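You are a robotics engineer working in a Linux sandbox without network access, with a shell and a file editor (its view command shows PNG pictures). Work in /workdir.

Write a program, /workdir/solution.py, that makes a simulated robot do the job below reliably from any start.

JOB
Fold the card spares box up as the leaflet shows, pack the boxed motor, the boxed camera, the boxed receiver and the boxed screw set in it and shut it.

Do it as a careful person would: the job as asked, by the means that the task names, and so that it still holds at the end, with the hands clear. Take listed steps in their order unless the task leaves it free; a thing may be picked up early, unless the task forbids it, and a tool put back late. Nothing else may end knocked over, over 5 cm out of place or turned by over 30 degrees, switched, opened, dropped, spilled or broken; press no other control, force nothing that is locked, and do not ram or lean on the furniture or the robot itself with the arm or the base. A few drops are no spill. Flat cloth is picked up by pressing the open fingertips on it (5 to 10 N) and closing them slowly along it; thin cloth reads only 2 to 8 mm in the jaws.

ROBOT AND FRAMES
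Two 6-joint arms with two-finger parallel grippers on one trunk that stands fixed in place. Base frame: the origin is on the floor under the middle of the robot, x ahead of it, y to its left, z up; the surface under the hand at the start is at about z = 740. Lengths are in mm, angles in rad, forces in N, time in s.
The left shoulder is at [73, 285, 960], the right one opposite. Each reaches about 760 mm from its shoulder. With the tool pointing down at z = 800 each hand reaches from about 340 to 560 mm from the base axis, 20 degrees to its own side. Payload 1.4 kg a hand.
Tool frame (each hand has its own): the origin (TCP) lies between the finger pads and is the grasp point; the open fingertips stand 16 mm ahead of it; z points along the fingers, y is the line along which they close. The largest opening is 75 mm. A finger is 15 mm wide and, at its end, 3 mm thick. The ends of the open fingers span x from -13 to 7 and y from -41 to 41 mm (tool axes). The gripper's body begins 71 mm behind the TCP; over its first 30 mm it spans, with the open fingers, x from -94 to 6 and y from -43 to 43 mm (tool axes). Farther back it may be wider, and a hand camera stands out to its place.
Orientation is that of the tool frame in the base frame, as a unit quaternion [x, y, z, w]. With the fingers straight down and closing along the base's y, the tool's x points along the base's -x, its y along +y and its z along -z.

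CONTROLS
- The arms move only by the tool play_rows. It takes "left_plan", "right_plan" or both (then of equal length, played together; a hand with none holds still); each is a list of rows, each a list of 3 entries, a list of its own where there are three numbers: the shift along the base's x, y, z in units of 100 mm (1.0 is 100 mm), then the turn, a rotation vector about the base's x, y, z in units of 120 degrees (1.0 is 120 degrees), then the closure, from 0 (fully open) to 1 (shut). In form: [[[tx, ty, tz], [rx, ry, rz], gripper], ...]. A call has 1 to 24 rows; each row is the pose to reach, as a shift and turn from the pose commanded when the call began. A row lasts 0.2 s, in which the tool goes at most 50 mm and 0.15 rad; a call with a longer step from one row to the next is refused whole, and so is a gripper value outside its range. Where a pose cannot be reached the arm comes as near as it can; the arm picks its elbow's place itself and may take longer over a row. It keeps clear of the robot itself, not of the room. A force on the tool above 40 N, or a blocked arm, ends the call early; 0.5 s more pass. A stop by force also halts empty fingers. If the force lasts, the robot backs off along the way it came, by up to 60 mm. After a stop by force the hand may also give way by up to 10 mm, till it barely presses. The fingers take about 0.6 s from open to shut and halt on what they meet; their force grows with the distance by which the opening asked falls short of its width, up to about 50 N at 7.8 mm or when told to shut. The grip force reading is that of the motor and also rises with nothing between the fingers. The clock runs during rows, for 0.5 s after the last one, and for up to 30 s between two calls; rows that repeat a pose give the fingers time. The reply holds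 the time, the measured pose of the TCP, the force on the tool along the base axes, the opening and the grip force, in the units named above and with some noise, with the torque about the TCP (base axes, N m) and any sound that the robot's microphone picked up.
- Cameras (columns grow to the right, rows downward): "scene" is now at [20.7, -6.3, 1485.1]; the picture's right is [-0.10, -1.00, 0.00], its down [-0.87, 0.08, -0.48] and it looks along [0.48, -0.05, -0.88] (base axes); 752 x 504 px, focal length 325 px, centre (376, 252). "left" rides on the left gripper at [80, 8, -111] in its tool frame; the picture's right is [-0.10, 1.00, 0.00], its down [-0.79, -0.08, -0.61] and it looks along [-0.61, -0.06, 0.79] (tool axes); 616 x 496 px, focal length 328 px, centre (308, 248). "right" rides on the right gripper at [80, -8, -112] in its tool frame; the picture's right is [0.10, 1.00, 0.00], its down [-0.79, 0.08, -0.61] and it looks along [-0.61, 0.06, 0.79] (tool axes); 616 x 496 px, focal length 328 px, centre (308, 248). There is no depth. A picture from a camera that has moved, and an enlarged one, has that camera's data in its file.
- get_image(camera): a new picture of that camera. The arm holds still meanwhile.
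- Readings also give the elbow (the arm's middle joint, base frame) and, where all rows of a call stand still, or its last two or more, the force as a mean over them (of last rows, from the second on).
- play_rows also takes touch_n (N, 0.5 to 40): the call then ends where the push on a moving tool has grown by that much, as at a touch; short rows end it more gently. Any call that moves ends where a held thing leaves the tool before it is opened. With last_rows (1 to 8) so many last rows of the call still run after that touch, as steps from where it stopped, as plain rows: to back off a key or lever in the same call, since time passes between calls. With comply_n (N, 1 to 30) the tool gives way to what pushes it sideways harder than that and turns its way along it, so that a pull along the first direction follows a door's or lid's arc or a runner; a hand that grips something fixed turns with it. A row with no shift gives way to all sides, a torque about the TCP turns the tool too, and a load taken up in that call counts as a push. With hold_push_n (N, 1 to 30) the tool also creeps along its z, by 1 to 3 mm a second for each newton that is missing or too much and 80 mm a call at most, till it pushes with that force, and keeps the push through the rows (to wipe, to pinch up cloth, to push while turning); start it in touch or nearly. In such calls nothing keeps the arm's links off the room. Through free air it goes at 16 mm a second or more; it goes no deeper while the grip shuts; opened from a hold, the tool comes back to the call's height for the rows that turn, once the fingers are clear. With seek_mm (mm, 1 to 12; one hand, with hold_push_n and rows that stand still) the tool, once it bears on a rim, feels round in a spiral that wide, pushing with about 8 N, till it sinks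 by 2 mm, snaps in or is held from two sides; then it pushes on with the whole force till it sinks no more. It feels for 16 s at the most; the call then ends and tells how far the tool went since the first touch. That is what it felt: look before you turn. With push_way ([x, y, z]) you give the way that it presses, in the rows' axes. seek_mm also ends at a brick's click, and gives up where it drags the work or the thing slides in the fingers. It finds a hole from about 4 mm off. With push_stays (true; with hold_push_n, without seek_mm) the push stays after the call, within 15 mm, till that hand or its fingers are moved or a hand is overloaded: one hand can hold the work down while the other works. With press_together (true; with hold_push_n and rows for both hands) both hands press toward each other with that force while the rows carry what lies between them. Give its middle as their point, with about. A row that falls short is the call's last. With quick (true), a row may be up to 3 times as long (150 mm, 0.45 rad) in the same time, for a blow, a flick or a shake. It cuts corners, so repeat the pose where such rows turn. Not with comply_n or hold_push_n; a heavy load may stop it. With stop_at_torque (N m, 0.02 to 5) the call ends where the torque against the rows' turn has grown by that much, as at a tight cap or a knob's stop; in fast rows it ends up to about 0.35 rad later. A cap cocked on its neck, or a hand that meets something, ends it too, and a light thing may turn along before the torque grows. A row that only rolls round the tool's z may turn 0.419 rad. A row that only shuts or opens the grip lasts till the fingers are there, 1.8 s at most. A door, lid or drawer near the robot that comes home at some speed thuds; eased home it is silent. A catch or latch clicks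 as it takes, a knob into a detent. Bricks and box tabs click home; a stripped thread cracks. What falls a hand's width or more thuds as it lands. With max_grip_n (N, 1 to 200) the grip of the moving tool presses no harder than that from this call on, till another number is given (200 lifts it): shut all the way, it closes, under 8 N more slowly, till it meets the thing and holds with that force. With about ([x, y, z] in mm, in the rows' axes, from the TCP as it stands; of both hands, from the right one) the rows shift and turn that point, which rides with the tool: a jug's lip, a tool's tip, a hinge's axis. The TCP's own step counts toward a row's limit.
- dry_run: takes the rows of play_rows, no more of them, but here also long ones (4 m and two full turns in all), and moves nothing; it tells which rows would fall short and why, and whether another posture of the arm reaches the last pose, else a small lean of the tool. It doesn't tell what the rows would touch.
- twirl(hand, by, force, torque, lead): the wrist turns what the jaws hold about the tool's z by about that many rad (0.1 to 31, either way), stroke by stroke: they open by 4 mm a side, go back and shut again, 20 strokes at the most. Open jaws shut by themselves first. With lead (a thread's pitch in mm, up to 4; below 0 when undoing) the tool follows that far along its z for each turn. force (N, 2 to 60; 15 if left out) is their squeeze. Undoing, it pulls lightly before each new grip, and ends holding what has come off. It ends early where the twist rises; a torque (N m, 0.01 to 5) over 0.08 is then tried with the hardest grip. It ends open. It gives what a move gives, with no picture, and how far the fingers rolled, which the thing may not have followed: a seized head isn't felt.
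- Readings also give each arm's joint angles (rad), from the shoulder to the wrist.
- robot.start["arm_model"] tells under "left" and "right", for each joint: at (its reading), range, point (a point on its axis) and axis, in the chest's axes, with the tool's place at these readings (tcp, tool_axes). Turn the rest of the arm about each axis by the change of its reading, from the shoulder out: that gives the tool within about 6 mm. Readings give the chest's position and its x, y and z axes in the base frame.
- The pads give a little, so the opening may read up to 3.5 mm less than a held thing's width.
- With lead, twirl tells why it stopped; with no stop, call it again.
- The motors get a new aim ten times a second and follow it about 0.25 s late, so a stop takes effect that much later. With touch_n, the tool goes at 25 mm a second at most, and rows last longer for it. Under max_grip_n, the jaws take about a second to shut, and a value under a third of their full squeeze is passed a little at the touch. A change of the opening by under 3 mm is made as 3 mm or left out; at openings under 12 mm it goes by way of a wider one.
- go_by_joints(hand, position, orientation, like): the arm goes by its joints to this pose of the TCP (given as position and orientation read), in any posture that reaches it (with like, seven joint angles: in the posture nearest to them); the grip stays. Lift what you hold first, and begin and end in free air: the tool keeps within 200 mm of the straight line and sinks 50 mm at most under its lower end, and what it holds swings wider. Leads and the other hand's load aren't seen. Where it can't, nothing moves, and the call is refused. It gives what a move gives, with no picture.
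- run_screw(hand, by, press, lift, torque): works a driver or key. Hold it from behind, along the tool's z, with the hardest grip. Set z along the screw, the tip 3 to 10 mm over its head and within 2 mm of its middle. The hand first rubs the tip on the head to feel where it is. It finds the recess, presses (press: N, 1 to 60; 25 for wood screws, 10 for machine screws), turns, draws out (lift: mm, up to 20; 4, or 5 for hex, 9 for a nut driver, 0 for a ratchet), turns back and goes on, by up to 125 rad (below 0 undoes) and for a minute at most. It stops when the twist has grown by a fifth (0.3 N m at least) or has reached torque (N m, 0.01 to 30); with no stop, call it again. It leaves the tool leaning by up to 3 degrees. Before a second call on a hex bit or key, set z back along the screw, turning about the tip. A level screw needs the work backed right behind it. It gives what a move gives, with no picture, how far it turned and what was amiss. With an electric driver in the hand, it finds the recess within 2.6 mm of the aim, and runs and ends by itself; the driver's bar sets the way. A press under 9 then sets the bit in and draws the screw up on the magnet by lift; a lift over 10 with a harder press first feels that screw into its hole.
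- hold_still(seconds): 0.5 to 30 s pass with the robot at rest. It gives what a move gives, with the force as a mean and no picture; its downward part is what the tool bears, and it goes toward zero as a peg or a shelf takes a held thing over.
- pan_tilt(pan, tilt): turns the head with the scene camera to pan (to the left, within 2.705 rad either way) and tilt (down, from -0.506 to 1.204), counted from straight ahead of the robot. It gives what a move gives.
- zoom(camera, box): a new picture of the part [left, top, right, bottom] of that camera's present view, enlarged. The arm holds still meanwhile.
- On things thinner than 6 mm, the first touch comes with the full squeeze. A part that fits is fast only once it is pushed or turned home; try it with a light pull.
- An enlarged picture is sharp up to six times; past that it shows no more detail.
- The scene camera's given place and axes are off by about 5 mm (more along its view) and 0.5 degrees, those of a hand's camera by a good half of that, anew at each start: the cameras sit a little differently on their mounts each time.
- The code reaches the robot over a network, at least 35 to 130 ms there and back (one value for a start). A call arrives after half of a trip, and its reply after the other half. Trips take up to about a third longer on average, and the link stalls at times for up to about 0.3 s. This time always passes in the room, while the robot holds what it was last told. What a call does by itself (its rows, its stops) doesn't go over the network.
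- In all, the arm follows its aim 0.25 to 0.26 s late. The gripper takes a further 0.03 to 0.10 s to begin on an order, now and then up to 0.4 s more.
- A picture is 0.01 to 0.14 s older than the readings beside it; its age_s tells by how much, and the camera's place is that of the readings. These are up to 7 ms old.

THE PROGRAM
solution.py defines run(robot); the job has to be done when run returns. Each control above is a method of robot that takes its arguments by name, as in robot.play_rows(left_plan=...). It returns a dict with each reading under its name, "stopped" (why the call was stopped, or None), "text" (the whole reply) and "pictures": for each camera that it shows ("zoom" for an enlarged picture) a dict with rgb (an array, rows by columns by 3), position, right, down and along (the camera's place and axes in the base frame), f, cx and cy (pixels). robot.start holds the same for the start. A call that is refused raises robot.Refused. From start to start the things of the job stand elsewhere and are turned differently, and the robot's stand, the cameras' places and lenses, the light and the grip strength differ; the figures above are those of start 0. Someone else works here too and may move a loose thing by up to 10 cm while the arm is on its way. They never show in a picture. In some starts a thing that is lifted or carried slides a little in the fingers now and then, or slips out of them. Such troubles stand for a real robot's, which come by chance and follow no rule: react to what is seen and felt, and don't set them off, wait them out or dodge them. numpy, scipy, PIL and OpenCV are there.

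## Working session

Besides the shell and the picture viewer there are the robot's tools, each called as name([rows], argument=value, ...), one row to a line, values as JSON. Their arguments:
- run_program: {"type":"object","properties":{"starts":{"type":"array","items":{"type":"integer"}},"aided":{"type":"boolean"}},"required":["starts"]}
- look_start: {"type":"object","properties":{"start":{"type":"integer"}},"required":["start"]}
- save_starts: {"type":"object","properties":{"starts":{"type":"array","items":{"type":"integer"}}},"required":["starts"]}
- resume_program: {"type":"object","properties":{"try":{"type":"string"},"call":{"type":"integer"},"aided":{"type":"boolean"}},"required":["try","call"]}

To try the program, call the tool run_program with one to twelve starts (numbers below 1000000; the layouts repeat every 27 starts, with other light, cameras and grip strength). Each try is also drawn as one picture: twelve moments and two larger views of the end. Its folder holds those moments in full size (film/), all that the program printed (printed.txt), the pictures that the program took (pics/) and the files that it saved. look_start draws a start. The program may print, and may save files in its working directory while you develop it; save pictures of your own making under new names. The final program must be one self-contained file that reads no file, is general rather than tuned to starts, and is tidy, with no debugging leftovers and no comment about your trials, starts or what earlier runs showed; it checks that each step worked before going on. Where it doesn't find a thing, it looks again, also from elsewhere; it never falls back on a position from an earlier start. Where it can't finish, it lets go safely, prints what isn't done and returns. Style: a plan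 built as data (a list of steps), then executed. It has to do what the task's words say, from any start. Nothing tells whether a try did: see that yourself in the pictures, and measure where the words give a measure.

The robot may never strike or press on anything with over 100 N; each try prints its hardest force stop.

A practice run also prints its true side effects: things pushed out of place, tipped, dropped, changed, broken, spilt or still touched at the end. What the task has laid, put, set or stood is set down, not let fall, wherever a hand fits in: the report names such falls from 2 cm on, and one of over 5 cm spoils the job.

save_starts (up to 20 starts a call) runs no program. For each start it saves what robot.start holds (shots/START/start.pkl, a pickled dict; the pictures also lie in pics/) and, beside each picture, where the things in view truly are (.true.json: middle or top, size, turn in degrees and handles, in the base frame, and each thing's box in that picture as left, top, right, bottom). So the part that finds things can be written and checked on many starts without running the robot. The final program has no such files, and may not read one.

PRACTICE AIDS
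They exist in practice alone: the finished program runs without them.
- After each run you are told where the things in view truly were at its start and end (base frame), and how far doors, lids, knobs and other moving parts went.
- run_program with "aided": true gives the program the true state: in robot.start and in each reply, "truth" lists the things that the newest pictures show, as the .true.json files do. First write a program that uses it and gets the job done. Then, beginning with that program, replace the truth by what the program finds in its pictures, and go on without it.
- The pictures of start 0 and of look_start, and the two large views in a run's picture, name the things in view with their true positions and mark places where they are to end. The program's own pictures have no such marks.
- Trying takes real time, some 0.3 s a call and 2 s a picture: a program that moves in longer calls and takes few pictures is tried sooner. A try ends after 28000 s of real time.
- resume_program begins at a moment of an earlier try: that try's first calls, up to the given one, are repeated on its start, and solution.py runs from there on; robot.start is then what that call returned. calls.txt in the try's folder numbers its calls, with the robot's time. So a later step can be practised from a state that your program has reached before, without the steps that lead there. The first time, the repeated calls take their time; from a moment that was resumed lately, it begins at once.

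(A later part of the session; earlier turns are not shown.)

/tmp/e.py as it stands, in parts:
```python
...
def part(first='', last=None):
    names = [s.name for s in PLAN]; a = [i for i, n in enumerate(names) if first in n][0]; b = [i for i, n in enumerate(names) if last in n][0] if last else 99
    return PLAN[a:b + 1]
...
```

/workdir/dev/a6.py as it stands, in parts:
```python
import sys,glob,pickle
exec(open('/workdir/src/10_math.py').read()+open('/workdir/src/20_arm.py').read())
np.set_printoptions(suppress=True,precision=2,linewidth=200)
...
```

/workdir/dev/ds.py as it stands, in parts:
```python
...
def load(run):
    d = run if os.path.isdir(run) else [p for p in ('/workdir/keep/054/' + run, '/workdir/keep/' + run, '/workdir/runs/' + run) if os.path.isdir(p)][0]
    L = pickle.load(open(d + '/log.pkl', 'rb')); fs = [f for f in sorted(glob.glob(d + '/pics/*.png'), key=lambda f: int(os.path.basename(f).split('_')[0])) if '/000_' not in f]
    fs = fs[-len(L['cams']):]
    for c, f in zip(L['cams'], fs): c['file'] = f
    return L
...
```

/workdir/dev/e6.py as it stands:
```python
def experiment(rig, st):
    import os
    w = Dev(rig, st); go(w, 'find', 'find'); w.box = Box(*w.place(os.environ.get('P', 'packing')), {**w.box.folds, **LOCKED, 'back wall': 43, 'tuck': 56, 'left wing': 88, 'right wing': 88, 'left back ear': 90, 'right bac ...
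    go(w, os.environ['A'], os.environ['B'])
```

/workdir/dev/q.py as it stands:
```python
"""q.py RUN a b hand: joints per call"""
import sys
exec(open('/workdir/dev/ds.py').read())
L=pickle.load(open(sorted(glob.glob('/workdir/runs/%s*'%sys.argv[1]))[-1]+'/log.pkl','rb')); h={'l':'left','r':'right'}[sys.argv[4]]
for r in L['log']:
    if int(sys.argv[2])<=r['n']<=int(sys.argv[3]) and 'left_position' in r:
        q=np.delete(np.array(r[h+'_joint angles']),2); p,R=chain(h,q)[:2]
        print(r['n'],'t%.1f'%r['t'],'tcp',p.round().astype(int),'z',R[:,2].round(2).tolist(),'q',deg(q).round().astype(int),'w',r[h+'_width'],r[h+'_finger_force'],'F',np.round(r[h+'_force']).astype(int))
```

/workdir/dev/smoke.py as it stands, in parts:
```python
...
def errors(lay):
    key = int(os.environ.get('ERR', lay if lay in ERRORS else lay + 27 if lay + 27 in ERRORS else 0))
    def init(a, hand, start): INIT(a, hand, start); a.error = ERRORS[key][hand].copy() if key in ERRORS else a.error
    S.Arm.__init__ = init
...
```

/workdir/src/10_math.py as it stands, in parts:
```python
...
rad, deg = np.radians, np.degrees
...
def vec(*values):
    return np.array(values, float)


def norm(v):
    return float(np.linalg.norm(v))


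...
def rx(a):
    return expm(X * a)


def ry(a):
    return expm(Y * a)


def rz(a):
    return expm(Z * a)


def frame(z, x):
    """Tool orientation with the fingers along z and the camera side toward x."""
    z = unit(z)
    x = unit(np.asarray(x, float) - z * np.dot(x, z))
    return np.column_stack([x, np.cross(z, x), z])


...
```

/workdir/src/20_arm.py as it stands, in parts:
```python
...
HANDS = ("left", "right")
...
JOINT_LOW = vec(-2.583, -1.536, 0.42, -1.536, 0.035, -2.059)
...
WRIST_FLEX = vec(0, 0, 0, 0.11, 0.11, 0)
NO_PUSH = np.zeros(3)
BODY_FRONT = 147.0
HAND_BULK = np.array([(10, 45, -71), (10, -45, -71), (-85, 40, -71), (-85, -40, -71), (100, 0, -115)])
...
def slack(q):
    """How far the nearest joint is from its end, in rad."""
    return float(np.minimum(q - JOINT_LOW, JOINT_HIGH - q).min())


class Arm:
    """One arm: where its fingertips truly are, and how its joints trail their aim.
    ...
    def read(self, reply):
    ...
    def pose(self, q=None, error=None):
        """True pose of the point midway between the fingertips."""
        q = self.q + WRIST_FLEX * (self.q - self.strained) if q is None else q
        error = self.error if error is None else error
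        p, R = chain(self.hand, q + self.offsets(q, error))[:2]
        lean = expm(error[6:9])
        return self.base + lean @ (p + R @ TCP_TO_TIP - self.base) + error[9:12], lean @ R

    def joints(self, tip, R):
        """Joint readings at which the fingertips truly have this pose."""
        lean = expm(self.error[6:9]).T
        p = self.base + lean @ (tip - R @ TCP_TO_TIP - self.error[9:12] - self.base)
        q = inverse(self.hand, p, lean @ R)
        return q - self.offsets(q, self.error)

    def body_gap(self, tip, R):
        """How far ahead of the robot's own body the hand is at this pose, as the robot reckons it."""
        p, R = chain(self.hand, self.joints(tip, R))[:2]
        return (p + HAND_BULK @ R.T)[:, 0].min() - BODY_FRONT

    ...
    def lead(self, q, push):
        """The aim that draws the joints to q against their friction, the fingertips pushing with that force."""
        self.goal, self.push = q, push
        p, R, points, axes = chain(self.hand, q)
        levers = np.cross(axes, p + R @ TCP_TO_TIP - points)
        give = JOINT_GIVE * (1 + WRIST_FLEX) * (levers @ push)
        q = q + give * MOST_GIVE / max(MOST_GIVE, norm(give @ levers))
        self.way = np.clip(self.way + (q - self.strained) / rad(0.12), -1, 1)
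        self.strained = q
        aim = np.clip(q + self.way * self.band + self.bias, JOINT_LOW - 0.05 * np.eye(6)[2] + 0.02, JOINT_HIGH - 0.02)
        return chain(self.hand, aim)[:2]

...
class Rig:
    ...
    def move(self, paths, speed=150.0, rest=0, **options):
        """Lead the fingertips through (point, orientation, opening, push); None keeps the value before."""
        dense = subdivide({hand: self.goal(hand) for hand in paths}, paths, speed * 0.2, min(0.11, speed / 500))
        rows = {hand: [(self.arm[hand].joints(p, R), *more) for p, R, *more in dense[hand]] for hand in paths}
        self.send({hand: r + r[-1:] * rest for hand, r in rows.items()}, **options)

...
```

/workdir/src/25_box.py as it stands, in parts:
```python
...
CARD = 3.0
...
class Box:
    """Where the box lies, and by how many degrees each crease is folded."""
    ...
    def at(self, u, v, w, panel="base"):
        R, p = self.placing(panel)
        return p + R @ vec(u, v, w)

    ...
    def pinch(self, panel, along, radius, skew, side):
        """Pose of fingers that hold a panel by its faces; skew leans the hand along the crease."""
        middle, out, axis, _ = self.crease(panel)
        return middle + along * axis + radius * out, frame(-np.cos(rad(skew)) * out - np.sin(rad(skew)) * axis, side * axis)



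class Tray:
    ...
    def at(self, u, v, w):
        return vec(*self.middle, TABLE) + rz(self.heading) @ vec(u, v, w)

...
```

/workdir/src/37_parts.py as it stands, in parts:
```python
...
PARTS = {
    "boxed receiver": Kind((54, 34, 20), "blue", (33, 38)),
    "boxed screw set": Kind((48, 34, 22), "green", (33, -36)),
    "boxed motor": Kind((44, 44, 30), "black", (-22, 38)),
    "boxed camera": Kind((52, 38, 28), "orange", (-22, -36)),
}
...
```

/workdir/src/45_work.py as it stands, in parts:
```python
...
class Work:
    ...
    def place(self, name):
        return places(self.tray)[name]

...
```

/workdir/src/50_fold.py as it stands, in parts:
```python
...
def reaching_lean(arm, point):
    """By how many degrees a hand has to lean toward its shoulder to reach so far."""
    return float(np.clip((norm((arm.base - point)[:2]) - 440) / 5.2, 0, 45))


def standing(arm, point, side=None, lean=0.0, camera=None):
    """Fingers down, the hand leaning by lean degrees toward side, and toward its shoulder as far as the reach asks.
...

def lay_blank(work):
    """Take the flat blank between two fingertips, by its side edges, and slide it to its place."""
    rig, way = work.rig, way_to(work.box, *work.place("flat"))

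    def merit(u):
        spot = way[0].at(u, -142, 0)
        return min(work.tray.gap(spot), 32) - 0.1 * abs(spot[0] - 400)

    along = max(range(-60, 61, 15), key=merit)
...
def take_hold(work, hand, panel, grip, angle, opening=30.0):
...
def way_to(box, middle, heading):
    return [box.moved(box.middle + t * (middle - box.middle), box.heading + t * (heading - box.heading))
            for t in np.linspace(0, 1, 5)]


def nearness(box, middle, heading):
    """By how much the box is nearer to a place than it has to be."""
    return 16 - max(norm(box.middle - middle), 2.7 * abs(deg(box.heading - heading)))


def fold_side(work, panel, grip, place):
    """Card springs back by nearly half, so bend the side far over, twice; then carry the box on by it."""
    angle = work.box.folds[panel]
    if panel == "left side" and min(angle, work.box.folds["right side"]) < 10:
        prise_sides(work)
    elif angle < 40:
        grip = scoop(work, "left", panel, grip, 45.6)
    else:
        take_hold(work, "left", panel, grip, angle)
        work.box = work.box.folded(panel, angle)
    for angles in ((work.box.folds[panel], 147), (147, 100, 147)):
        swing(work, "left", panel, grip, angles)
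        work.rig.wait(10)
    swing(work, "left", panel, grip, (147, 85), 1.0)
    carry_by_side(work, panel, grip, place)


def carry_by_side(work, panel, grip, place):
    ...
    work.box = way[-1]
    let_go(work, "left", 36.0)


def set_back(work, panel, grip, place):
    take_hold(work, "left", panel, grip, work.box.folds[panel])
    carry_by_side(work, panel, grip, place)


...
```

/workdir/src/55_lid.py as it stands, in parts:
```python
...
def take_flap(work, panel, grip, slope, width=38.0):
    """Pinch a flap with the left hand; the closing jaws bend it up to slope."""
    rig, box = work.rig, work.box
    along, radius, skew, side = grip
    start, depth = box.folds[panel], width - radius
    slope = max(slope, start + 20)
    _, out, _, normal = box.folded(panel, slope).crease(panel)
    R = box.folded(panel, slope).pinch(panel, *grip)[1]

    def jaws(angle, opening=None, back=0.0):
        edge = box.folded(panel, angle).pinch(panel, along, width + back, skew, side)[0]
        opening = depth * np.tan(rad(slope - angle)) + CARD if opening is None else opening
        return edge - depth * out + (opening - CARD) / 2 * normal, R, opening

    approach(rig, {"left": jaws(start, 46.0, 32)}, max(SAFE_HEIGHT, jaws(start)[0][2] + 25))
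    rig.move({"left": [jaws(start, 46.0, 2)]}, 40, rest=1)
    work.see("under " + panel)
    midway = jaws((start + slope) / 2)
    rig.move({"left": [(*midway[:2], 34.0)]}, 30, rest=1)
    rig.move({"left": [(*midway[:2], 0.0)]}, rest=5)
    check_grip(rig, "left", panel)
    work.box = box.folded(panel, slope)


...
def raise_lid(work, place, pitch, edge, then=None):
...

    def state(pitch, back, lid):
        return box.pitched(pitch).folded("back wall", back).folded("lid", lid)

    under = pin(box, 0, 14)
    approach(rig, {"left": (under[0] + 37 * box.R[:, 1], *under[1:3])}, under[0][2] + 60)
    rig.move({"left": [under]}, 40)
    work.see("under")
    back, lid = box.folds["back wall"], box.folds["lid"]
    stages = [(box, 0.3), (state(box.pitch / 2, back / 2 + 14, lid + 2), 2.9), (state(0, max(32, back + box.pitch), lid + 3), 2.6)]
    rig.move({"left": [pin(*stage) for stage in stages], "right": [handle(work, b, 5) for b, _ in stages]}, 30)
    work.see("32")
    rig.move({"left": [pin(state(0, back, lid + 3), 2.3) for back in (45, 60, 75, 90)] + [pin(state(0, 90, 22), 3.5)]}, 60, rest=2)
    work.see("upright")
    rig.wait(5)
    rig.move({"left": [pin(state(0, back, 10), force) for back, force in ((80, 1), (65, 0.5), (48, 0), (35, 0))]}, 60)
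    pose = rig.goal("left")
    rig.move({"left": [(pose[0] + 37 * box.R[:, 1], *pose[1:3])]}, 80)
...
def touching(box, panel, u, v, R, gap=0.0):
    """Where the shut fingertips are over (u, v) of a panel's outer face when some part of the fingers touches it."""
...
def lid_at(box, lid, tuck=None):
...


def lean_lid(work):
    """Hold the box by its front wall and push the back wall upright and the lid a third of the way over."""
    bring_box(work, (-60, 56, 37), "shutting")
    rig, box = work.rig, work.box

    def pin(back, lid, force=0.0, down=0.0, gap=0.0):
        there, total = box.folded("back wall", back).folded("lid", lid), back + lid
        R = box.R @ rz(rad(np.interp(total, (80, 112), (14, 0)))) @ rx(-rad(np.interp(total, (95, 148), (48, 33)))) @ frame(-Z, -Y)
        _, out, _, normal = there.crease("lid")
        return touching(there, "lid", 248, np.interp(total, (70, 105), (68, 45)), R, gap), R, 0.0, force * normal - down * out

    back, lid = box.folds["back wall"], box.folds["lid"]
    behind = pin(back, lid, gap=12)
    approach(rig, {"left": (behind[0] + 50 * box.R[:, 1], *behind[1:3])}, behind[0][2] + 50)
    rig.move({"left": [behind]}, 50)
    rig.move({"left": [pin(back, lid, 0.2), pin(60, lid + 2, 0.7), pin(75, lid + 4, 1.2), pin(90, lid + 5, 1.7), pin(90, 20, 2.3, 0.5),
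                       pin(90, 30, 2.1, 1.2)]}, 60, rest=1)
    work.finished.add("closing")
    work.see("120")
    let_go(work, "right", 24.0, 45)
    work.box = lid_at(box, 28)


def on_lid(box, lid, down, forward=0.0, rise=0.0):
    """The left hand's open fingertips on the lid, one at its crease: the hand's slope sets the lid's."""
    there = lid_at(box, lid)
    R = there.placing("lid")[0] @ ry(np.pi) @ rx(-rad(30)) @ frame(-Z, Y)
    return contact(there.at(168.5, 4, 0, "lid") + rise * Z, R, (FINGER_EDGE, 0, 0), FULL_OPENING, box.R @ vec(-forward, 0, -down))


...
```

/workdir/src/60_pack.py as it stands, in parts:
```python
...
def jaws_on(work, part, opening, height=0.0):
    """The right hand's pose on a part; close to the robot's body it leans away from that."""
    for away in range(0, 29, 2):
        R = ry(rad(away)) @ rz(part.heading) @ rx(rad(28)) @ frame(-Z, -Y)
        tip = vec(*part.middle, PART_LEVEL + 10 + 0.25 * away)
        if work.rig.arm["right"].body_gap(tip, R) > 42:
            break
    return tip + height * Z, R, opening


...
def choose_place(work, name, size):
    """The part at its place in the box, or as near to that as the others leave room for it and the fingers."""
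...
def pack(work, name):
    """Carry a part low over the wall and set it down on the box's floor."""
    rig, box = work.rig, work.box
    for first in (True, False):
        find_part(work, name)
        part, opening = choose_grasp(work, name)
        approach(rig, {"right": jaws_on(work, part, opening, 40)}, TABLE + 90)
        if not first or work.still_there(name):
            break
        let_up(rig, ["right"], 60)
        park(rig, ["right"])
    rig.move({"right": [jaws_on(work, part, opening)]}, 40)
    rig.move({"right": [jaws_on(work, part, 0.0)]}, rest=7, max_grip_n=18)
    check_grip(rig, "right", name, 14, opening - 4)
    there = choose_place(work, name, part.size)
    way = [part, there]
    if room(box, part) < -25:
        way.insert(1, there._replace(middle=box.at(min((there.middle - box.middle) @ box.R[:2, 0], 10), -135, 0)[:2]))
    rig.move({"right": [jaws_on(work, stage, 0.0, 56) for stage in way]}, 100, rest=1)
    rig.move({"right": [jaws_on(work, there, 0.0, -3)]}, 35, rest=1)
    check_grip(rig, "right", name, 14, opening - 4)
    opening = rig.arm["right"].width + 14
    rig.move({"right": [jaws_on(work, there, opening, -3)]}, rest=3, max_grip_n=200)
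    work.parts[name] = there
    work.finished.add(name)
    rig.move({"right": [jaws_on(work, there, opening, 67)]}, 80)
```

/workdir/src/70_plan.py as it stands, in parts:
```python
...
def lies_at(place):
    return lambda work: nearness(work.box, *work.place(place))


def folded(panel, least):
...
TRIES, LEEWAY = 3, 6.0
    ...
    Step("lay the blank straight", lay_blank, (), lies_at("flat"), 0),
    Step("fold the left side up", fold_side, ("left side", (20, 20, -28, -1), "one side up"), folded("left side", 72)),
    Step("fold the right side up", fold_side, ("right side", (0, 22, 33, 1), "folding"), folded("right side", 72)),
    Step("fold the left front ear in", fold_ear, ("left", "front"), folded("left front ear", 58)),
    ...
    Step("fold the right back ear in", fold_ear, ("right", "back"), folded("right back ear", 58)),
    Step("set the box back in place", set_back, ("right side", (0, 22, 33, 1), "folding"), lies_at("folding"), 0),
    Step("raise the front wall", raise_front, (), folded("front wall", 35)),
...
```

```bash
cd /workdir && export OMP_NUM_THREADS=1 OPENBLAS_NUM_THREADS=1 && cat dev/off.py; python3 - <<'E'
exec(open('/workdir/dev/ds.py').read())
E=pickle.load(open('dev/errors.pkl','rb')); print(sorted(E))
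# refresh calibrations from kept runs
for d in sorted(glob.glob('keep/06[289]/*')):
    try: L=pickle.load(open(d+'/log.pkl','rb'))
    except Exception as e: continue
    n=int(d.split('start')[1])%27
    st=[s for s in L['states'].values()]
    if st: E[n]={h:st[0]['arms'][h]['error'] for h in HANDS}
print(sorted(E)); pickle.dump(E,open('dev/errors.pkl','wb'))
for lay in range(27):
    T={}
    for f in glob.glob('shots/%d/pics/*.true.json'%lay):
        for a in json.load(open(f))['things']: T[a['name']]=a
    start=pickle.load(open('shots/%d/start.pkl'%lay,'rb')); arm=Arm('right',start)
    k=lay if lay in E else lay+27 if lay+27 in E else None
    if k is not None: arm.error=E[k]['right']
    out=[]
    for name in PARTS:
        t=T[name]; hd=(t['yaw']+45)%90-45; res=[]
        for thr in (42,33):
            for away in range(0,29,2):
                R=ry(rad(away))@rz(rad(hd))@rx(rad(28))@frame(-Z,-Y); tip=vec(*t['centre'][:2],754+.25*away)
                if arm.body_gap(tip,R)>thr: break
            res.append(away)
        if res[0]: out.append('%s x%d hd%d %s'%(name[6:9],t['centre'][0],hd,res))
    if out: print(lay,k,out)
E
```

```text
"""offline helpers"""
import glob, numpy as np
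np.set_printoptions(suppress=True, precision=1, linewidth=200)
src=''.join(open(f).read() for f in sorted(glob.glob('/workdir/src/*.py')))
def dbg(*a): pass
exec(src)
def sl(h,tip,R):
    q=inverse(h,tip-R@TCP_TO_TIP,R); m=np.minimum(q-JOINT_LOW,JOINT_HIGH-q); return deg(m.min()), int(m.argmin())
import sys as _s, types as _t
_m=_t.ModuleType('solution'); _m.__dict__.update(globals()); _s.modules['solution']=_m; S=_m
_src=open('/workdir/dev/smoke.py').read(); exec(_src[_src.index('def spheres'):_src.index('def real')])
def ik(h,pose):
    p=pose[0]-pose[1]@TCP_TO_TIP; q=inverse(h,p,pose[1]); s=deg(slack(q))
    return q,(s if norm(chain(h,q)[0]-p)<1 else -10-norm(chain(h,q)[0]-p)/3)
def margins(poses):
    """poses: {hand: pose} -> (slack deg, hands mm, plate mm, table mm)"""
    B={};s=99;pl=99;tb=99
    for h,p in poses.items():
        q,m=ik(h,p); s=min(s,m); c=B[h]=spheres(h,q,p[2] if len(p)>2 else 0)
        pl=min(pl,(np.hypot(np.maximum(c[:,0]-147,0),np.maximum(c[:,2]-893,0))-c[:,3]).min()); tb=min(tb,(c[30:,2]-c[30:,3]).min()-740)
    d=199
    if len(B)==2:
        a,b=B['left'],B['right']; d=(np.linalg.norm(a[:,None,:3]-b[None,:,:3],axis=2)-a[:,None,3]-b[None,:,3]).min()
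    return np.array([s,d,pl,tb])
def worst(L): return np.min([margins(p) for p in L],0)
def merit(m): return min(m[0],(m[1]-15)*.7,m[2]*.8,m[3])
[0, 1, 2, 7, 8, 9, 10, 14, 20, 21, 23, 27, 29, 35, 36, 45, 47, 48, 50]
[0, 1, 2, 3, 4, 5, 6, 7, 8, 9, 10, 11, 12, 13, 14, 15, 16, 17, 19, 20, 21, 22, 23, 24, 25, 26, 27, 29, 35, 36, 45, 47, 48, 50]
9 9 ['mot x225 hd-10 [14, 8]', 'cam x215 hd-3 [16, 8]']
10 10 ['cam x224 hd-4 [4, 0]']
20 20 ['mot x214 hd2 [12, 4]', 'cam x224 hd10 [2, 0]']
```

```bash
cd /workdir && ALL=1 dev/oo 069_start25 '^MARK fold the right front ear 0' 200 | cut -c1-220 | head -24; python3 dev/q.py 069_start25 124 134 r
```

```text
124 t331.2 tcp [ 303 -335  992] z [0.06, 0.03, -1.0] q [ -8   1 100  76  88  -9] w 0.0 42.8 F [-2  0 -1]
126 t333.2 tcp [ 302 -336  993] z [0.06, 0.03, -1.0] q [ -8   1 100  76  88  -9] w 0.0 43.5 F [-3  1 -2]
127 t337.3 tcp [443  -5 814] z [-0.19, 0.29, -0.94] q [31 75 25 81 70 -2] w 0.0 43.1 F [-2  0 -1]
128 t339.8 tcp [438  -6 705] z [-0.23, 0.26, -0.94] q [31 89 21 73 70 -2] w 0.0 43.2 F [ 3  2 -3]
129 t342.6 tcp [429 -27 771] z [-0.3, 0.23, -0.93] q [30 85 16 87 70 -4] w 0.0 43.3 F [2 0 2]
130 t347.2 tcp [ 311 -328 1011] z [0.16, 0.04, -0.99] q [-7 -3 99 74 87 -9] w 0.0 43.0 F [-2  0 -2]
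131 t349.7 tcp [ 291 -332  984] z [-0.0, 0.05, -1.0] q [ -8   1 102  77  87  -8] w 0.0 43.3 F [-2  1 -2]
132 t351.7 tcp [ 308 -334  999] z [0.08, 0.04, -1.0] q [-8  1 99 76 87 -9] w 0.0 43.3 F [ 0  0 -2]
133 t352.6 tcp [ 309 -334 1000] z [0.08, 0.04, -1.0] q [-8  1 99 76 87 -9] w 0.0 42.4 F [ 0  1 -2]
134 t353.4 tcp [ 308 -334 1000] z [0.09, 0.04, -1.0] q [-8  1 99 76 87 -9] w 0.0 43.2 F [2 1 0]
```

```bash
cd /workdir && dev/oo 069_start25 '' 200 | cut -c1-200 | head -40; python3 - <<'E'
import pickle
L=pickle.load(open('/workdir/keep/069/069_start25/log.pkl','rb'))
for r in L['log']:
    if 124<=r['n']<=131 and 'right_position' in r: print(r['n'],r['name'],r['right_position'],r['right_joint angles'],r['right_elbow'],r['stopped'])
E
```

```text
left misfit [0.8 0.8 0.7 1.2 0.2 1. 0.6 0.5]
blank [393. 112.] -15.00 off [ 3. -3.] -0.37 tray [ 351.8 -151.2] [ 2.4 -0.5]
22 LOOK 392,111,-14 m0.81 err -0,-0,0.0 F=-0 top=-0 in=0 B=-0 lid=-0 tk=-0 L=0 lfe=-0 lbe=0 lw=-0 R=0 rfe=-0 rbe=0 rw=-0
right misfit [10.9 4.4 0.9 1.4 1.2 0.8]
44 LOOK 392,111,-14 m0.81 err -0,-0,0.0 
46 LOOK 392,111,-14 m0.82 err -0,-0,0.0 
M lay the blank straight 0
span 284.11
54 LOOK 395,118,-9 m0.85 err 0,-0,-0.4 
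M fold the left side up 0
82 LOOK 395,161,-6 m0.89 err -0,-0,-0.2 B=3 L=84 lfe=-9 lbe=-9 R=18 
M fold the right side up 0
98 LOOK 391,105,-8 m0.83 err -0,-0,-0.0 R=82 rfe=-13 rbe=-14 
M fold the left front ear in 0
111 LOOK 390,105,-7 m0.85 err 0,-0,-0.2 L=76 lfe=71 
M fold the right front ear in 0
125 LOOK 390,105,-8 m0.84 err -0,-0,-0.0 R=85 rfe=84 
M fold the left back ear in 0
 # 128 stopped in row 7 (right hand): the arm was blocked; the commanded pose is now the measured one
FAILED fold the left back ear in stopped in row 7 (right hand): the arm was blocked; the commanded pose is now the measured one
 # 130 stopped in row 17 (right hand): the arm was blocked; the commanded pose is now the measured one
 # 131 stopped in row 7 (right hand): the arm was blocked; the commanded pose is now the measured one
137 LOOK 366,92,-19 m0.85** err -1,-1,-0.2 R=70 rbe=-7 
M fold the left back ear in 1
150 LOOK 366,92,-19 m0.84 err -0,-0,-0.3 lbe=85 
M fold the right back ear in 0
163 LOOK 366,92,-19 m0.83 err -0,-0,-0.3 rbe=91 
M set the box back in place 0
 # 166 left hand out of reach, row 4 (row 4: the arm would meet the robot's body; short by 13.0 mm and 0.0 rad)
 # 167 left hand out of reach, row 1 (row 1: the arm would meet the robot's body; short by 7.0 mm and 0.0 rad)
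 # 168 left hand out of reach, row 2 (row 2: the arm would meet the robot's body; short by 3.0 mm and 0.0 rad)
 # 169 left hand out of reach, row 1 (row 1: the arm would meet the robot's body; short by 12.0 mm and 0.035 rad)
 # 170 left hand out of reach, row 1 (row 1: the arm would meet the robot's body; short by 9.0 mm and 0.0 rad)
 # 171 left hand out of reach, row 1 (row 1: the arm would meet the robot's body; short by 10.0 mm and 0.0 rad)
 # 172 left hand out of reach, row 1 (row 1: the arm would meet the robot's body; short by 8.0 mm and 0.0 rad)
 # 173 left hand out of reach, row 1 (row 1: the arm would meet the robot's body; short by 10.0 mm and 0.017 rad)
FAILED set the box back in place the left hand did not get hold of the right side
178 LOOK 366,92,-19 m0.84 err -0,-0,-0.3 
M set the box back in place 1
 # 181 left hand out of reach, row 4 (row 4: the arm would meet the robot's body; short by 13.0 mm and 0.0 rad)
124 play_rows [302.7, -335.0, 991.8] [-0.145, 0.016, 0.0, 1.754, 1.319, 1.529, -0.159] [83.9, -302.9, 1223.9] None
126 play_rows [302.1, -335.4, 992.8] [-0.147, 0.016, 0.0, 1.751, 1.325, 1.529, -0.154] [83.9, -302.9, 1223.9] None
127 play_rows [442.5, -5.0, 813.5] [0.543, 1.314, 0.0, 0.429, 1.412, 1.223, -0.042] [296.1, -158.0, 1027.0] None
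128 play_rows [438.9, -6.6, 705.0] [0.545, 1.562, 0.0, 0.367, 1.276, 1.223, -0.04] [303.1, -152.9, 961.9] stopped in row 7 (right hand): the arm was blocked; the commanded pose is now the measured one
129 play_rows [428.4, -26.5, 770.3] [0.518, 1.487, 0.0, 0.284, 1.527, 1.218, -0.066] [306.1, -159.8, 982.0] None
130 play_rows [311.5, -328.5, 1010.4] [-0.124, -0.044, 0.0, 1.731, 1.299, 1.513, -0.15] [69.0, -301.0, 1223.9] stopped in row 17 (right hand): the arm was blocked; the commanded pose is now the measured one
131 play_rows [291.1, -332.5, 984.4] [-0.143, 0.026, 0.0, 1.784, 1.342, 1.525, -0.148] [86.8, -304.1, 1224.0] stopped in row 7 (right hand): the arm was blocked; the commanded pose is now the measured one
```

```bash
cd /workdir && export OMP_NUM_THREADS=1 OPENBLAS_NUM_THREADS=1 && python3 - <<'E'
exec(open('/workdir/dev/ds.py').read())
E=pickle.load(open('dev/errors.pkl','rb'))
for k in sorted(E):
    if k<27: print(k,' | '.join('%s %s %s'%(deg(E[k][h][:6]).round(1),deg(E[k][h][6:9]).round(1),E[k][h][9:12].round()) for h in HANDS))
L=pickle.load(open('/workdir/keep/069/069_start25/log.pkl','rb'))
for r in L['log']:
    if 'right_position' in r and r['right_position'][2]<790 and r['n']<165: print(r['n'],r['right_position'],deg(np.array(r['right_joint angles'])).round())
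E
```

```text
0 [ 0.   0.1  0.9  2.2  1.  -0.1] [ 0.1 -0.6 -0.9] [24. 18.  0.] | [-0.   0.1 -0.   3.2  0.3  1.5] [-0.3 -0.5 -0.8] [16. 19. -4.]
1 [-0.   0.2  0.2 -4.2 -0.1  1. ] [ 0.5 -0.4  0.6] [-17.  16.   3.] | [ 0.   0.5  0.5 -0.8 -1.4 -1.3] [-0.3 -1.   0.2] [ 5. 14.  1.]
2 [0.  0.3 1.5 1.6 1.4 4.6] [ 0.2 -1.1 -0.1] [17.  9.  0.] | [-0.  -0.   0.3 -2.  -3.1 -0.9] [-0.8 -0.1 -0.8] [-4.  3.  4.]
3 [-0.   0.2  1.2 -0.2  3.2  1.5] [-0.  -0.9  0.4] [ -2. -20.   1.] | [ 0.  -0.3  0.6 -1.1 -0.4  1.7] [-0.5 -0.   1.2] [  4. -20.   4.]
4 [-0.   0.2  0.3  0.  -0.9 -5.3] [ 0.3 -0.3  0.4] [ 7. -1.  1.] | [ 0.   0.9 -0.1  3.2 -0.1 -2.1] [-0.6 -0.6  0.2] [20.  0.  2.]
5 [-0.   0.5  0.9  1.4 -0.8  3.8] [ 0.2 -0.9  0.6] [9. 6. 0.] | [ 0.  -0.  -0.   2.  -0.7  2.1] [-0.6 -0.3  0.1] [10. -0. -2.]
6 [ 0.  -0.2  1.1  1.8  0.   2.7] [ 0.3 -0.4 -0.4] [14.  2.  0.] | [-0.   0.2  0.5 -0.4 -0.  -1.6] [-0.6 -0.4 -0.4] [-2.  0.  2.]
7 [-0.   0.   0.5 -0.8  2.  -0.8] [-0.  -0.4  1. ] [  5. -12.   2.] | [ 0.   0.8 -0.8 -5.2 -1.6 -3.4] [-0.4 -0.3  0.3] [-8. -7.  5.]
8 [-0.   0.2  1.1  2.2 -0.7  1.5] [ 0.3 -0.6  0.6] [2. 2. 1.] | [ 0.   0.4  0.1  1.7 -2.7 -0.7] [-0.5 -0.6  0.1] [ 2. -8.  1.]
9 [-0.   0.   0.5 -2.2 -1.6  1.2] [ 0.1 -0.2  0.5] [-11.  -5.   3.] | [ 0.  -0.1  0.9  6.5 -0.3  2.8] [ 0.2 -0.2  0.2] [ 25. -12.  -2.]
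10 [-0.  -0.5  1.1  0.7 -0.   3.9] [ 0.1 -0.1  0.1] [4. 3. 0.] | [-0.  -0.1 -0.3 -2.4 -1.4  1.8] [-0.1  0.3 -0.3] [-13.  -5.   5.]
11 [-0.   0.   0.  -4.9  1.4 -0.7] [ 0.2 -0.1  0.3] [-24. -12.   4.] | [ 0.   0.4  0.5  1.7  1.4 -0.6] [-0.2 -0.8  1.1] [ 13. -10.  -0.]
12 [ 0.  -0.2  0.7  1.9  2.1 -0.8] [ 0.3 -0.5 -0.7] [12. 14. -1.] | [-0.   0.7  0.3  3.4 -0.9  4.3] [-0.4 -1.2 -0.4] [13. 13. -3.]
13 [ 0.   0.2  1.  -0.8 -0.1  3.9] [ 0.1 -0.9 -0.6] [2. 8. 1.] | [-0.   0.6 -0.3  4.8 -1.6 -4.2] [-0.2 -0.7 -1.2] [10.  3. -5.]
14 [-0.   0.4  0.5  2.7 -1.1  2.6] [ 0.4 -0.6  0.4] [24.  3. -0.] | [-0.   0.5  0.5  2.6 -1.1 -0.8] [-0.2 -0.6 -0.3] [24. -3.  1.]
15 [-0.   0.2  0.5  2.2  1.4 -0.9] [ 0.1 -0.5  0.2] [13. -4. -0.] | [ 0.   0.4 -0.4 -3.7 -0.4  0.3] [-0.6 -0.6  0.3] [-10.  -5.   2.]
16 [-0.   0.3  1.1 -1.1  2.  -3. ] [ 0.  -0.7  0.1] [ -6. -16.   3.] | [ 0.   0.2  0.4  1.3 -0.2  3.3] [-0.4 -0.6  0.3] [  5. -14.  -1.]
17 [-0.   0.5  0.3 -0.2 -0.4 -2.1] [ 0.1 -0.8  0.1] [ 6. -2.  1.] | [-0.   0.4  0.3  0.5  0.4  1.6] [-0.1 -0.5 -0.1] [ 7. -1.  1.]
19 [0.  0.4 0.7 1.4 1.  2. ] [ 0.  -0.8 -1. ] [-4. 13.  0.] | [-0.  -0.   0.3  0.8  3.3  2.6] [-0.1 -0.3 -0.1] [-21.  16.   1.]
20 [ 0.   0.3  0.3 -5.5 -0.5 -4.2] [ 0.2 -0.5 -0.2] [-24.   2.   4.] | [-0.  -0.3  0.3  2.3 -1.1 -4.3] [-0.2  0.1 -0.9] [-1.  5. -1.]
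21 [ 0.   0.2  0.1 -4.3  0.4 -0.6] [ 0.  -0.5 -1. ] [-10.   5.   2.] | [-0.   0.3  1.2  0.5 -1.2  0.2] [-0.8 -0.8 -0.8] [ 8. -1.  4.]
22 [-0.   0.1  0.2 -1.4  1.2  0.2] [ 0.2 -0.2  0.7] [-5. -1.  2.] | [ 0.   0.5  0.1  2.   0.3 -0.9] [-0.4 -0.6  1.1] [19. -1. -0.]
23 [ 0.  -0.4  0.9  1.7  0.6 -1.5] [ 0.4 -0.2 -0.7] [22.  4. -0.] | [ 0.  -0.1  0.7 -0.1  4.  -0.2] [-0.3 -0.3  0.5] [7. 9. 2.]
24 [-0.   0.7  0.9  1.4  0.7 -1.8] [ 0.2 -1.1  0.4] [  5. -10.   0.] | [ 0.   0.1 -0.3 -4.1 -1.   0.9] [-0.8 -0.3  0. ] [-19.  -9.   3.]
25 [-0.   0.1  0.4  0.4 -3.2 -2.1] [ 0.3 -0.5  0.4] [ 9.  2. -0.] | [-0.   0.1  0.1 -8.4  1.  -0.2] [ 0.  -0.4 -0.7] [-39.   1.   5.]
26 [-0.1  0.1  0.3 -0.6 -2.   1.8] [ 0.2 -0.5  1.7] [ 3. -3.  1.] | [ 0.   0.4  0.4 -1.3 -2.5 -0.7] [-0.9 -0.7  0.7] [ 14. -12.   4.]
49 [332.0, -42.9, 774.4] [39. 51.  0. 82. 59. 91. 54.]
50 [339.6, -22.5, 758.5] [40. 54.  0. 79. 56. 90. 54.]
51 [350.6, -29.6, 763.3] [39. 58.  0. 71. 62. 91. 46.]
57 [406.4, -12.5, 769.6] [ 36.  48.   0.  85.  36.  71. -42.]
58 [402.3, -21.7, 744.5] [ 36.  51.   0.  87.  33.  72. -42.]
59 [402.8, -21.3, 744.8] [ 36.  51.   0.  87.  33.  72. -42.]
60 [402.7, -21.4, 744.7] [ 36.  51.   0.  87.  33.  72. -42.]
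61 [402.6, -21.4, 744.7] [ 36.  51.   0.  87.  33.  72. -42.]
62 [402.4, -21.6, 744.6] [ 36.  51.   0.  87.  33.  72. -42.]
63 [402.4, -21.6, 744.5] [ 36.  51.   0.  87.  33.  72. -42.]
64 [402.4, -21.2, 745.6] [ 36.  51.   0.  87.  34.  72. -42.]
65 [402.5, -21.0, 744.5] [ 36.  51.   0.  87.  34.  72. -42.]
66 [402.5, -21.0, 744.5] [ 36.  51.   0.  87.  34.  72. -42.]
67 [402.5, -21.0, 744.5] [ 36.  51.   0.  87.  34.  72. -42.]
68 [402.5, -21.0, 744.5] [ 36.  51.   0.  87.  34.  72. -42.]
69 [402.5, -21.0, 744.5] [ 36.  51.   0.  87.  34.  72. -42.]
101 [417.3, 43.4, 772.4] [38. 63.  0. 57. 50. 72. -3.]
102 [417.2, 39.9, 752.0] [38. 64.  0. 60. 47. 73. -3.]
103 [417.2, 39.9, 752.0] [38. 64.  0. 60. 47. 73. -3.]
104 [417.3, 40.0, 751.9] [38. 64.  0. 60. 47. 73. -3.]
105 [417.3, 40.1, 751.9] [38. 64.  0. 60. 47. 73. -3.]
106 [417.3, 40.2, 751.9] [38. 64.  0. 60. 47. 73. -3.]
107 [417.4, 40.3, 751.9] [38. 64.  0. 60. 47. 73. -3.]
108 [417.4, 40.3, 751.9] [38. 64.  0. 60. 47. 73. -3.]
119 [275.7, -37.4, 753.4] [  45.   33.    0.  118.   32.   64. -113.]
120 [286.4, 20.5, 756.0] [ 52.  39.   0. 106.  28.  69. -71.]
121 [339.1, 17.8, 774.5] [ 43.  46.   0.  89.  37.  70. -24.]
122 [291.0, 24.0, 754.7] [ 52.  40.   0. 103.  26.  73. -48.]
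128 [438.9, -6.6, 705.0] [31. 89.  0. 21. 73. 70. -2.]
129 [428.4, -26.5, 770.3] [30. 85.  0. 16. 87. 70. -4.]
140 [452.6, -6.5, 773.7] [32. 59.  0. 63. 46. 74. -3.]
141 [452.6, -9.1, 751.5] [32. 62.  0. 64. 43. 74. -3.]
142 [452.5, -9.1, 751.5] [32. 62.  0. 64. 43. 74. -3.]
143 [452.5, -9.1, 751.5] [32. 62.  0. 64. 44. 74. -3.]
144 [452.5, -9.1, 751.5] [32. 62.  0. 64. 44. 74. -3.]
145 [452.5, -9.1, 751.5] [32. 62.  0. 64. 44. 74. -3.]
146 [452.5, -9.1, 751.5] [32. 62.  0. 64. 44. 74. -3.]
147 [452.5, -9.1, 751.5] [32. 62.  0. 64. 44. 74. -3.]
157 [434.4, -70.7, 759.3] [19. 53.  0. 85. 37. 67. 48.]
158 [445.3, -21.2, 763.9] [28. 60.  0. 66. 45. 69.  5.]
159 [379.6, -20.8, 760.8] [ 38.  47.   0.  90.  36.  72. -41.]
160 [442.2, -19.2, 766.3] [ 31.  58.   0.  68.  45.  70. -15.]
```

```bash
cd /workdir && export OMP_NUM_THREADS=1 OPENBLAS_NUM_THREADS=1 && python3 - <<'E'
exec(open('/workdir/dev/ds.py').read())
L=pickle.load(open('/workdir/keep/069/069_start25/log.pkl','rb'))
st=L['states']['fold the left back ear in 0']; a=Arm.__new__(Arm); a.__dict__.update(st['arms']['right']); e=st['extra']
box=Box(e['middle'],e['angle'],e['folds'],0.)
for r in L['log']:
    if 'right_position' in r and r['n'] in (59,102,127,128,129,141):
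        q=np.delete(np.array(r['right_joint angles']),2); p,R=a.pose(q); print(r['n'],r['right_position'],p,R[:,2].round(2).tolist(),box.R.T@(p-box.at(0,0,0)),r['right_force'],r['right_torque'])
spot=box.at(106,50*-1,CARD); print(spot, reaching_lean(a,spot))
R=standing(a,spot,box.R@(-Y),24); print(R[:,2].tolist(), deg(a.joints(spot,R)), deg(a.joints(spot+117*Z,R)))
print(deg(JOINT_LOW))
E
ls keep/069/069_start25 keep/069/069_start25/film runs/069_start25
```

```text
59 [402.8, -21.3, 744.8] [399.5  -0.8 740.4] [0.07, 0.41, -0.91] [  23.4 -104.4    0.4] [-2.6, -3.8, 29.7] [0.28, 0.16, 0.16]
102 [417.2, 39.9, 752.0] [413.8  60.8 746. ] [0.08, 0.4, -0.91] [ 28.9 -41.4   6. ] [-2.8, -4.6, 20.3] [0.11, -0.09, -0.01]
127 [442.5, -5.0, 813.5] [437.8  10.6 800.8] [-0.05, 0.34, -0.94] [ 59.8 -87.8  60.8] [-2.0, -0.4, -0.6] [-0.04, -0.02, -0.05]
128 [438.9, -6.6, 705.0] [433.6   8.9 690.1] [-0.09, 0.32, -0.94] [ 55.7 -90.  -49.9] [3.1, 1.7, -2.6] [0.03, 0.04, 0.0]
129 [428.4, -26.5, 770.3] [422.1 -13.2 752.7] [-0.16, 0.28, -0.95] [  47.4 -113.5   12.7] [1.9, 0.3, 1.6] [-0.03, -0.11, -0.03]
141 [452.6, -9.1, 751.5] [451.    7.6 746.1] [0.15, 0.38, -0.91] [ 73.3 -88.9   6.1] [-4.4, -4.0, 15.3] [0.04, -0.08, -0.01]
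[488.9  41.5 743. ] 20.81932528928851
[0.09594446246869458, 0.4280798010164996, -0.8986335983498877] [31.2 87.4 13.7 68.9 70.1 -1.8] [31.1 74.9 13.7 81.4 70.1 -1.9]
[-148.   -88.    24.1  -88.     2.  -118. ]
keep/069/069_start25:
calls.txt
film
film.png
log.pkl
out.txt
pics
printed.txt
solution.py

keep/069/069_start25/film:
00_0s.png
01_29s.png
02_50s.png
03_83s.png
04_107s.png
05_128s.png
06_174s.png
07_214s.png
08_277s.png
09_350s.png
10_413s.png
11_487s.png

runs/069_start25:
calls.txt
film
film.png
log.pkl
out.txt
pics
printed.txt
solution.py
```

```bash
cd /workdir && python3 - <<'E'
def sub(p,a,b,n=1):
    s=open(p).read(); assert s.count(a)>=1,(p,a); open(p,'w').write(s.replace(a,b) if n==0 else s.replace(a,b,n))
sub('src/20_arm.py','''        self.goal, self.push = q, push
        p, R, points''','''        q = q + max(0.0, JOINT_LOW[2] + 0.06 - q[2]) * ELBOW_ALONE
        self.goal, self.push = q, push
        p, R, points''')
sub('src/20_arm.py','NO_PUSH = np.zeros(3)\n','ELBOW_ALONE = vec(0, -0.49, 1, -0.51, 0, 0)\nNO_PUSH = np.zeros(3)\n')
sub('src/50_fold.py','(norm((arm.base - point)[:2]) - 440)','(norm((arm.base + arm.error[9:12] - point)[:2]) - 440)')
sub('src/50_fold.py','''def set_back(work, panel, grip, place):
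    take_hold(work, "left", panel, grip, work.box.folds[panel])
    carry_by_side(work, panel, grip, place)
''','''def set_back(work, place):
    """Carry the box back by whichever side the left hand gets at best."""
    arm, way = work.rig.arm["left"], way_to(work.box, *work.place(place))

    def ease(panel):
        poses = [box.pinch(panel, *SIDE_GRIPS[panel]) for box in way]
        return min(min(arm.body_gap(*pose) - 33, 200 * (slack(arm.joints(*pose)) - 0.1), 0) for pose in poses)

    panel = max(SIDE_GRIPS, key=ease)
    take_hold(work, "left", panel, SIDE_GRIPS[panel], work.box.folds[panel])
    carry_by_side(work, panel, SIDE_GRIPS[panel], place)
''')
sub('src/50_fold.py','''def fold_side(work, panel, grip, place):
    """Card springs back by nearly half, so bend the side far over, twice; then carry the box on by it."""
    angle = work.box.folds[panel]
''','''def fold_side(work, panel, place):
    """Card springs back by nearly half, so bend the side far over, twice; then carry the box on by it."""
    angle, grip = work.box.folds[panel], SIDE_GRIPS[panel]
''')
sub('src/50_fold.py','''def lay_blank(work):''','''# A grip is a place along the crease, the distance from it, the hand's skew and the side that it faces.
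SIDE_GRIPS = {"right side": (0, 22, 33, 1), "left side": (20, 20, -28, -1)}


def lay_blank(work):''')
sub('src/70_plan.py','("left side", (20, 20, -28, -1), "one side up")','("left side", "one side up")')
sub('src/70_plan.py','("right side", (0, 22, 33, 1), "folding"), folded','("right side", "folding"), folded')
sub('src/70_plan.py','set_back, ("right side", (0, 22, 33, 1), "folding")','set_back, ("folding",)')
sub('src/70_plan.py','return lambda work: nearness(work.box, *work.place(place))','return lambda work: max(-LEEWAY, nearness(work.box, *work.place(place)))')
sub('src/60_pack.py','body_gap(tip, R) > 42','body_gap(tip, R) > 33')
sub('src/60_pack.py','''    there = choose_place(work, name, part.size)
''','''    rig.move({"right": [jaws_on(work, part, 0.0, 10)]}, 20, rest=2)
    there = choose_place(work, name, part.size)
''')
sub('src/55_lid.py','''        there = lid_at(box, lid)
        turn = box.R @ ry(-rad(np.interp(lid, (28, 66), (-2, 9))))''','''        back = np.interp(lid - start, (0, 20), (box.folds["back wall"], 90))
        there = box.folded("back wall", back).folded("lid", lid + 90 - back)
        turn = box.R @ ry(-rad(np.interp(lid, (28, 66), (-2, 9))))''')
sub('src/55_lid.py','''    rig, box = work.rig, work.box

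    def pin(back, lid, force=0.0, down=0.0, gap=0.0):''','''    rig, box = work.rig, work.box
    back, lid = box.folds["back wall"], box.folds["lid"]
    spot, end = np.interp(lid, (6, 25), (215, 165)), max(30, lid + 14)

    def pin(back, lid, force=0.0, down=0.0, gap=0.0):''')
sub('src/55_lid.py','touching(there, "lid", 248, ','touching(there, "lid", spot, ')
sub('src/55_lid.py','''    back, lid = box.folds["back wall"], box.folds["lid"]
    behind = pin(back, lid, gap=12)''','''    behind = pin(back, lid, gap=12)''')
sub('src/55_lid.py','''    rig.move({"left": [pin(back, lid, 0.2), pin(60, lid + 2, 0.7), pin(75, lid + 4, 1.2), pin(90, lid + 5, 1.7), pin(90, 20, 2.3, 0.5),
                       pin(90, 30, 2.1, 1.2)]}, 60, rest=1)''','''    rig.move({"left": [pin(back, lid, 0.2), pin(60, lid + 2, 0.8), pin(75, lid + 4, 1.4), pin(90, lid + 5, 2), pin(90, end - 9, 2.7, 0.5),
                       pin(90, end, 2.5, 1.2)]}, 50, rest=1)''')
sub('src/55_lid.py','work.box = lid_at(box, 28)','work.box = lid_at(box, end - 2)')
E
grep -n "SPRUNG\|EARS_IN\|LOCKED" src/*.py | head; export OMP_NUM_THREADS=1 OPENBLAS_NUM_THREADS=1; sed -n 60,120p dev/smoke.py; time (A=shut B=shut LAY="0 9 10 11 20 21 25" dev/go dev/e6.py)
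```

```text
src/35_track.py:130:LOCKED = dict(zip(FRONT, (90, 80, 100)), **{hand + part: 90 for hand in HANDS for part in (" side", " front ear")})
src/35_track.py:131:EARS_IN = {hand + " back ear": 90 for hand in HANDS}
src/35_track.py:133:SPRUNG = [dict(zip(("back wall", "lid", "tuck"), folds)) for folds in ((44, 2, 55), (48, 28, 55), (50, 50, 45), (88, 60, 55))]
src/45_work.py:29:        known = {**(LOCKED if "click" in self.finished else {}), **(EARS_IN if "closing" in self.finished else {})}
src/45_work.py:32:        others = SPRUNG if "closing" in self.finished else []
        key = (key, names[-1])
        if os.environ.get('V'):
            f = sys._getframe(); lines = []
            while f:
                if f.f_code.co_filename.endswith('solution.py') and f.f_code.co_name not in ('call', 'send', 'move', 'travel', 'run', 'experiment', 'execute', 'go', 'attempt'): lines.append('%s:%d' % (f.f_code.co_name, f.f_lineno - f.f_code.co_firstlineno))
                f = f.f_back
            key = (key[0], '<'.join(lines[:3]))
        if key not in s.warn or value < s.warn[key][0]: s.warn[key] = (value, s.n, info)
    def packing(s):
        f = sys._getframe()
        while f:
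            if f.f_code.co_name in ('pack', 'shut_lid', 'tuck_in', 'lower_lid'): return True
            f = f.f_back
    def check(s, q, tag):
        B = {h: spheres(h, q[h], s.w[h]) if tag else real(s.arms[h], q[h], s.w[h]) for h in S.HANDS}; a, b = B['left'], B['right']
        D = np.linalg.norm(a[:, None, :3] - b[None, :, :3], axis=2) - a[:, None, 3] - b[None, :, 3]; d = D.min()
        nm = lambda i: ['upper', 'elbow', 'elbow', 'fa4', 'fa3', 'fa2', 'fa1', 'pitchlink', 'motor', 'wrist', 'stalk', 'stalk', 'cam', 'cyl', 'cyl'][len(a) - 1 - i] if len(a) - 1 - i < 15 else 'body' if len(a) - 1 - i < 65 else 'finger'
        if d < 16: s.note('hands' + tag, d, '/'.join(map(nm, np.unravel_index(D.argmin(), D.shape))))
        for h in S.HANDS:
            c = B[h][:-3]; d = np.hypot(np.maximum(c[:, 0] - 147, 0), np.maximum(c[:, 2] - 893, 0)) - c[:, 3] - 14 * (c[:, 3] > 0) - 4 * (c[:, 3] == 0)
            if d.min() < 6 and tag: s.note('plate ' + h + tag, d.min(), nm(int(d.argmin())))
            if tag: continue
            d = boxdist(c, (*s.room['tub'], 0), (900, 900, 830))
            if d < 20: s.note('tub ' + h, d, nm(int(np.argmin([boxdist(c[i:i + 1], (*s.room['tub'], 0), (900, 900, 830)) for i in range(len(c))]))))
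            d = s.room['leaf'] - (c[:, 0] + c[:, 3] - .25 * (c[:, 2] - 740)).max()
            if d < 15: s.note('leaf ' + h, d)
            d = (c[30:, 2] - c[30:, 3]).min() - 740
            if d < 3: s.note('table ' + h, d)
            if not s.packing():
                d = min(boxdist(c, (*(S.vec(*t['centre'][:2]) - 30), 0), (*(S.vec(*t['centre'][:2]) + 30), 2 * t['centre'][2] - 744)) for k, t in s.T.items() if k.startswith('boxed'))
                if d < 8: s.note('parts ' + h, d)
    def send(s, rows):
        s.sent = s.rows + len(next(iter(rows.values())))
        for i in range(len(next(iter(rows.values())))):
            for h in rows:
                q = s.q[h] = rows[h][i][0]; s.w[h] = rows[h][i][1]; m = np.minimum(q - S.JOINT_LOW, S.JOINT_HIGH - q)
                if m.min() < .04: s.note('limit %s j%d' % (h, m.argmin()), S.deg(m.min()), np.round(S.chain(h, q)[0]))
            if i % 2 == 0: s.check(s.q, '')
    def play_rows(s, **k):
        n = max(len(k.get(h + '_plan', [])) for h in S.HANDS); s.rows += n; start = dict(s.aim)
        for i in range(n):
            for h in S.HANDS:
                if h + '_plan' in k:
                    t, r, _ = k[h + '_plan'][i]; s.aim[h] = (start[h][0] + 100 * np.array(t), S.expm(np.array(r) * S.rad(120)) @ start[h][1])
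            if i == n - 1:
                for h in S.HANDS:
                    p, R = S.chain(h, s.q[h])[:2]; lag = S.norm(p - s.aim[h][0]); dq = S.deg(np.abs(S.inverse(h, *s.aim[h]) - s.q[h]))
                    if lag > LAG and s.sent <= s.rows: s.note('lag ' + h, -lag, 'turn %.0f j%d %.0f' % (S.deg(S.norm(S.logm(R @ s.aim[h][1].T))), dq.argmax(), dq.max()))
            if i % 3 == 2 or i == n - 1: s.check({h: S.inverse(h, *s.aim[h]) for h in S.HANDS}, ' aim')
        s.n += 1; return s.reply()
    def hold_still(s, **k): s.n += 1; s.rows += 5 * k['seconds']; return s.reply()
    def go_by_joints(s, **k): s.n += 1; return s.reply()
    def pan_tilt(s, **k): return s.reply()
    def get_image(s, camera): s.n += 1; return dict(text='', pictures={camera: s.start['pictures'][camera]})
    def zoom(s, camera, box): s.n += 1; return dict(text='', pictures={'zoom': s.start['pictures'][camera]})
def one(lay):
    os.makedirs('/tmp/s%d' % lay, exist_ok=True); os.chdir('/tmp/s%d' % lay); S._OUT.clear()
    f = Fake(lay); S.SMOKE = f
    def spy(rig, rows, **o): f.send(rows); return SEND(rig, rows, **o)
    S.Rig.send = spy; b = f.T['card spares box']; S.find_blank = lambda rig: S.Box(b['centre'][:2], S.rad(b['yaw'] + 90)); t = f.T['order tray']; S.Colours.tray = lambda c: S.Tray(t['centre'][:2], S.rad(t['yaw'] + 90)); S.calibrate = lambda *a: None
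    S.check_grip = lambda *a: None; S.Spy.show = lambda *a: None
plate right aim shut_lid 11:1 21:2 0:5 (3) cam
hands shut_lid 25:14 10:14 21:14 0:14 11:14 20:14 (7) finger/body
hands aim shut_lid 10:1 25:2 0:2 11:3 21:4 20:5 (7) finger/finger
limit left j3 shut_lid 11:-8 20:-5 (2) [414.  72. 850.]
smoke done 37 calls 390 rows
real	0m4.782s
user	0m7.109s
sys	0m0.305s
```

```bash
cd /workdir && export OMP_NUM_THREADS=1 OPENBLAS_NUM_THREADS=1; V=1 A=shut B=shut LAY="$(seq -s ' ' 0 26)" dev/go dev/e6.py; grep -n "" src/55_lid.py | sed -n '/def lower_lid/,/def press_lid/p' | awk -F: '/def lower_lid|def tuck_in/{b=$1} {print $1-b": "$2}' | grep "rig\.\|approach" | cut -c1-110
```

```text
plate right aim approach:3<take_box:4<bring_box:7 4:-9 14:-9 26:-5 22:-5 7:-4 13:-3 (14) cam
hands lower_lid:19<shut_lid:7 25:14 7:14 15:14 24:14 10:14 2:14 (27) finger/body
hands aim tuck_in:17<shut_lid:9 15:4 26:4 2:4 3:5 17:5 25:5 (22) finger/finger
hands aim tuck_in:27<shut_lid:9 10:1 8:1 2:2 4:2 25:2 3:2 (27) finger/finger
limit left j3 lower_lid:20<shut_lid:7 11:-8 20:-5 1:-2 (3) [414.  72. 850.]
limit left j3 lower_lid:21<shut_lid:7 11:-6 20:-4 1:-0 (3) [414.  72. 844.]
limit left j3 tuck_in:17<shut_lid:9 11:-4 20:-2 1:2 (3) [414.  72. 832.]
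hands aim lower_lid:19<shut_lid:7 15:1 24:4 25:7 7:7 6:8 2:8 (14) finger/body
plate right aim approach:4<take_box:4<bring_box:7 14:0 4:3 (2) body
limit left j3 tuck_in:27<shut_lid:9 11:-0 20:2 (2) [413.  72. 831.]
plate right aim take_box:5<bring_box:7<lean_lid:2 14:1 (1) wrist
plate right aim take_box:6<bring_box:7<lean_lid:2 14:1 (1) wrist
smoke done 37 calls 391 rows
12:     approach(rig, {"right"
14:     rig.move({"right"
16:     rig.move({"left"
17:     rig.move({"right"
19:     rig.travel({"left"
20:     rig.move({"left"
21:     rig.move({"left"
23:     rig.move({"right"
3:     rise = np.clip((rig.arm["left"].pose()[0] - on_lid(box, LID_HELD, 0)[0])[2], -4, 5)
11:         return (rig.arm["right"].pose()[0] - box.at(0, 0, 0)) @ box.R[
13:     rig.move({"right"
17:             rig.move({"left"
24:         rig.move({"left"
27:     rig.move({"left"
31:     rig.move({"left"
```

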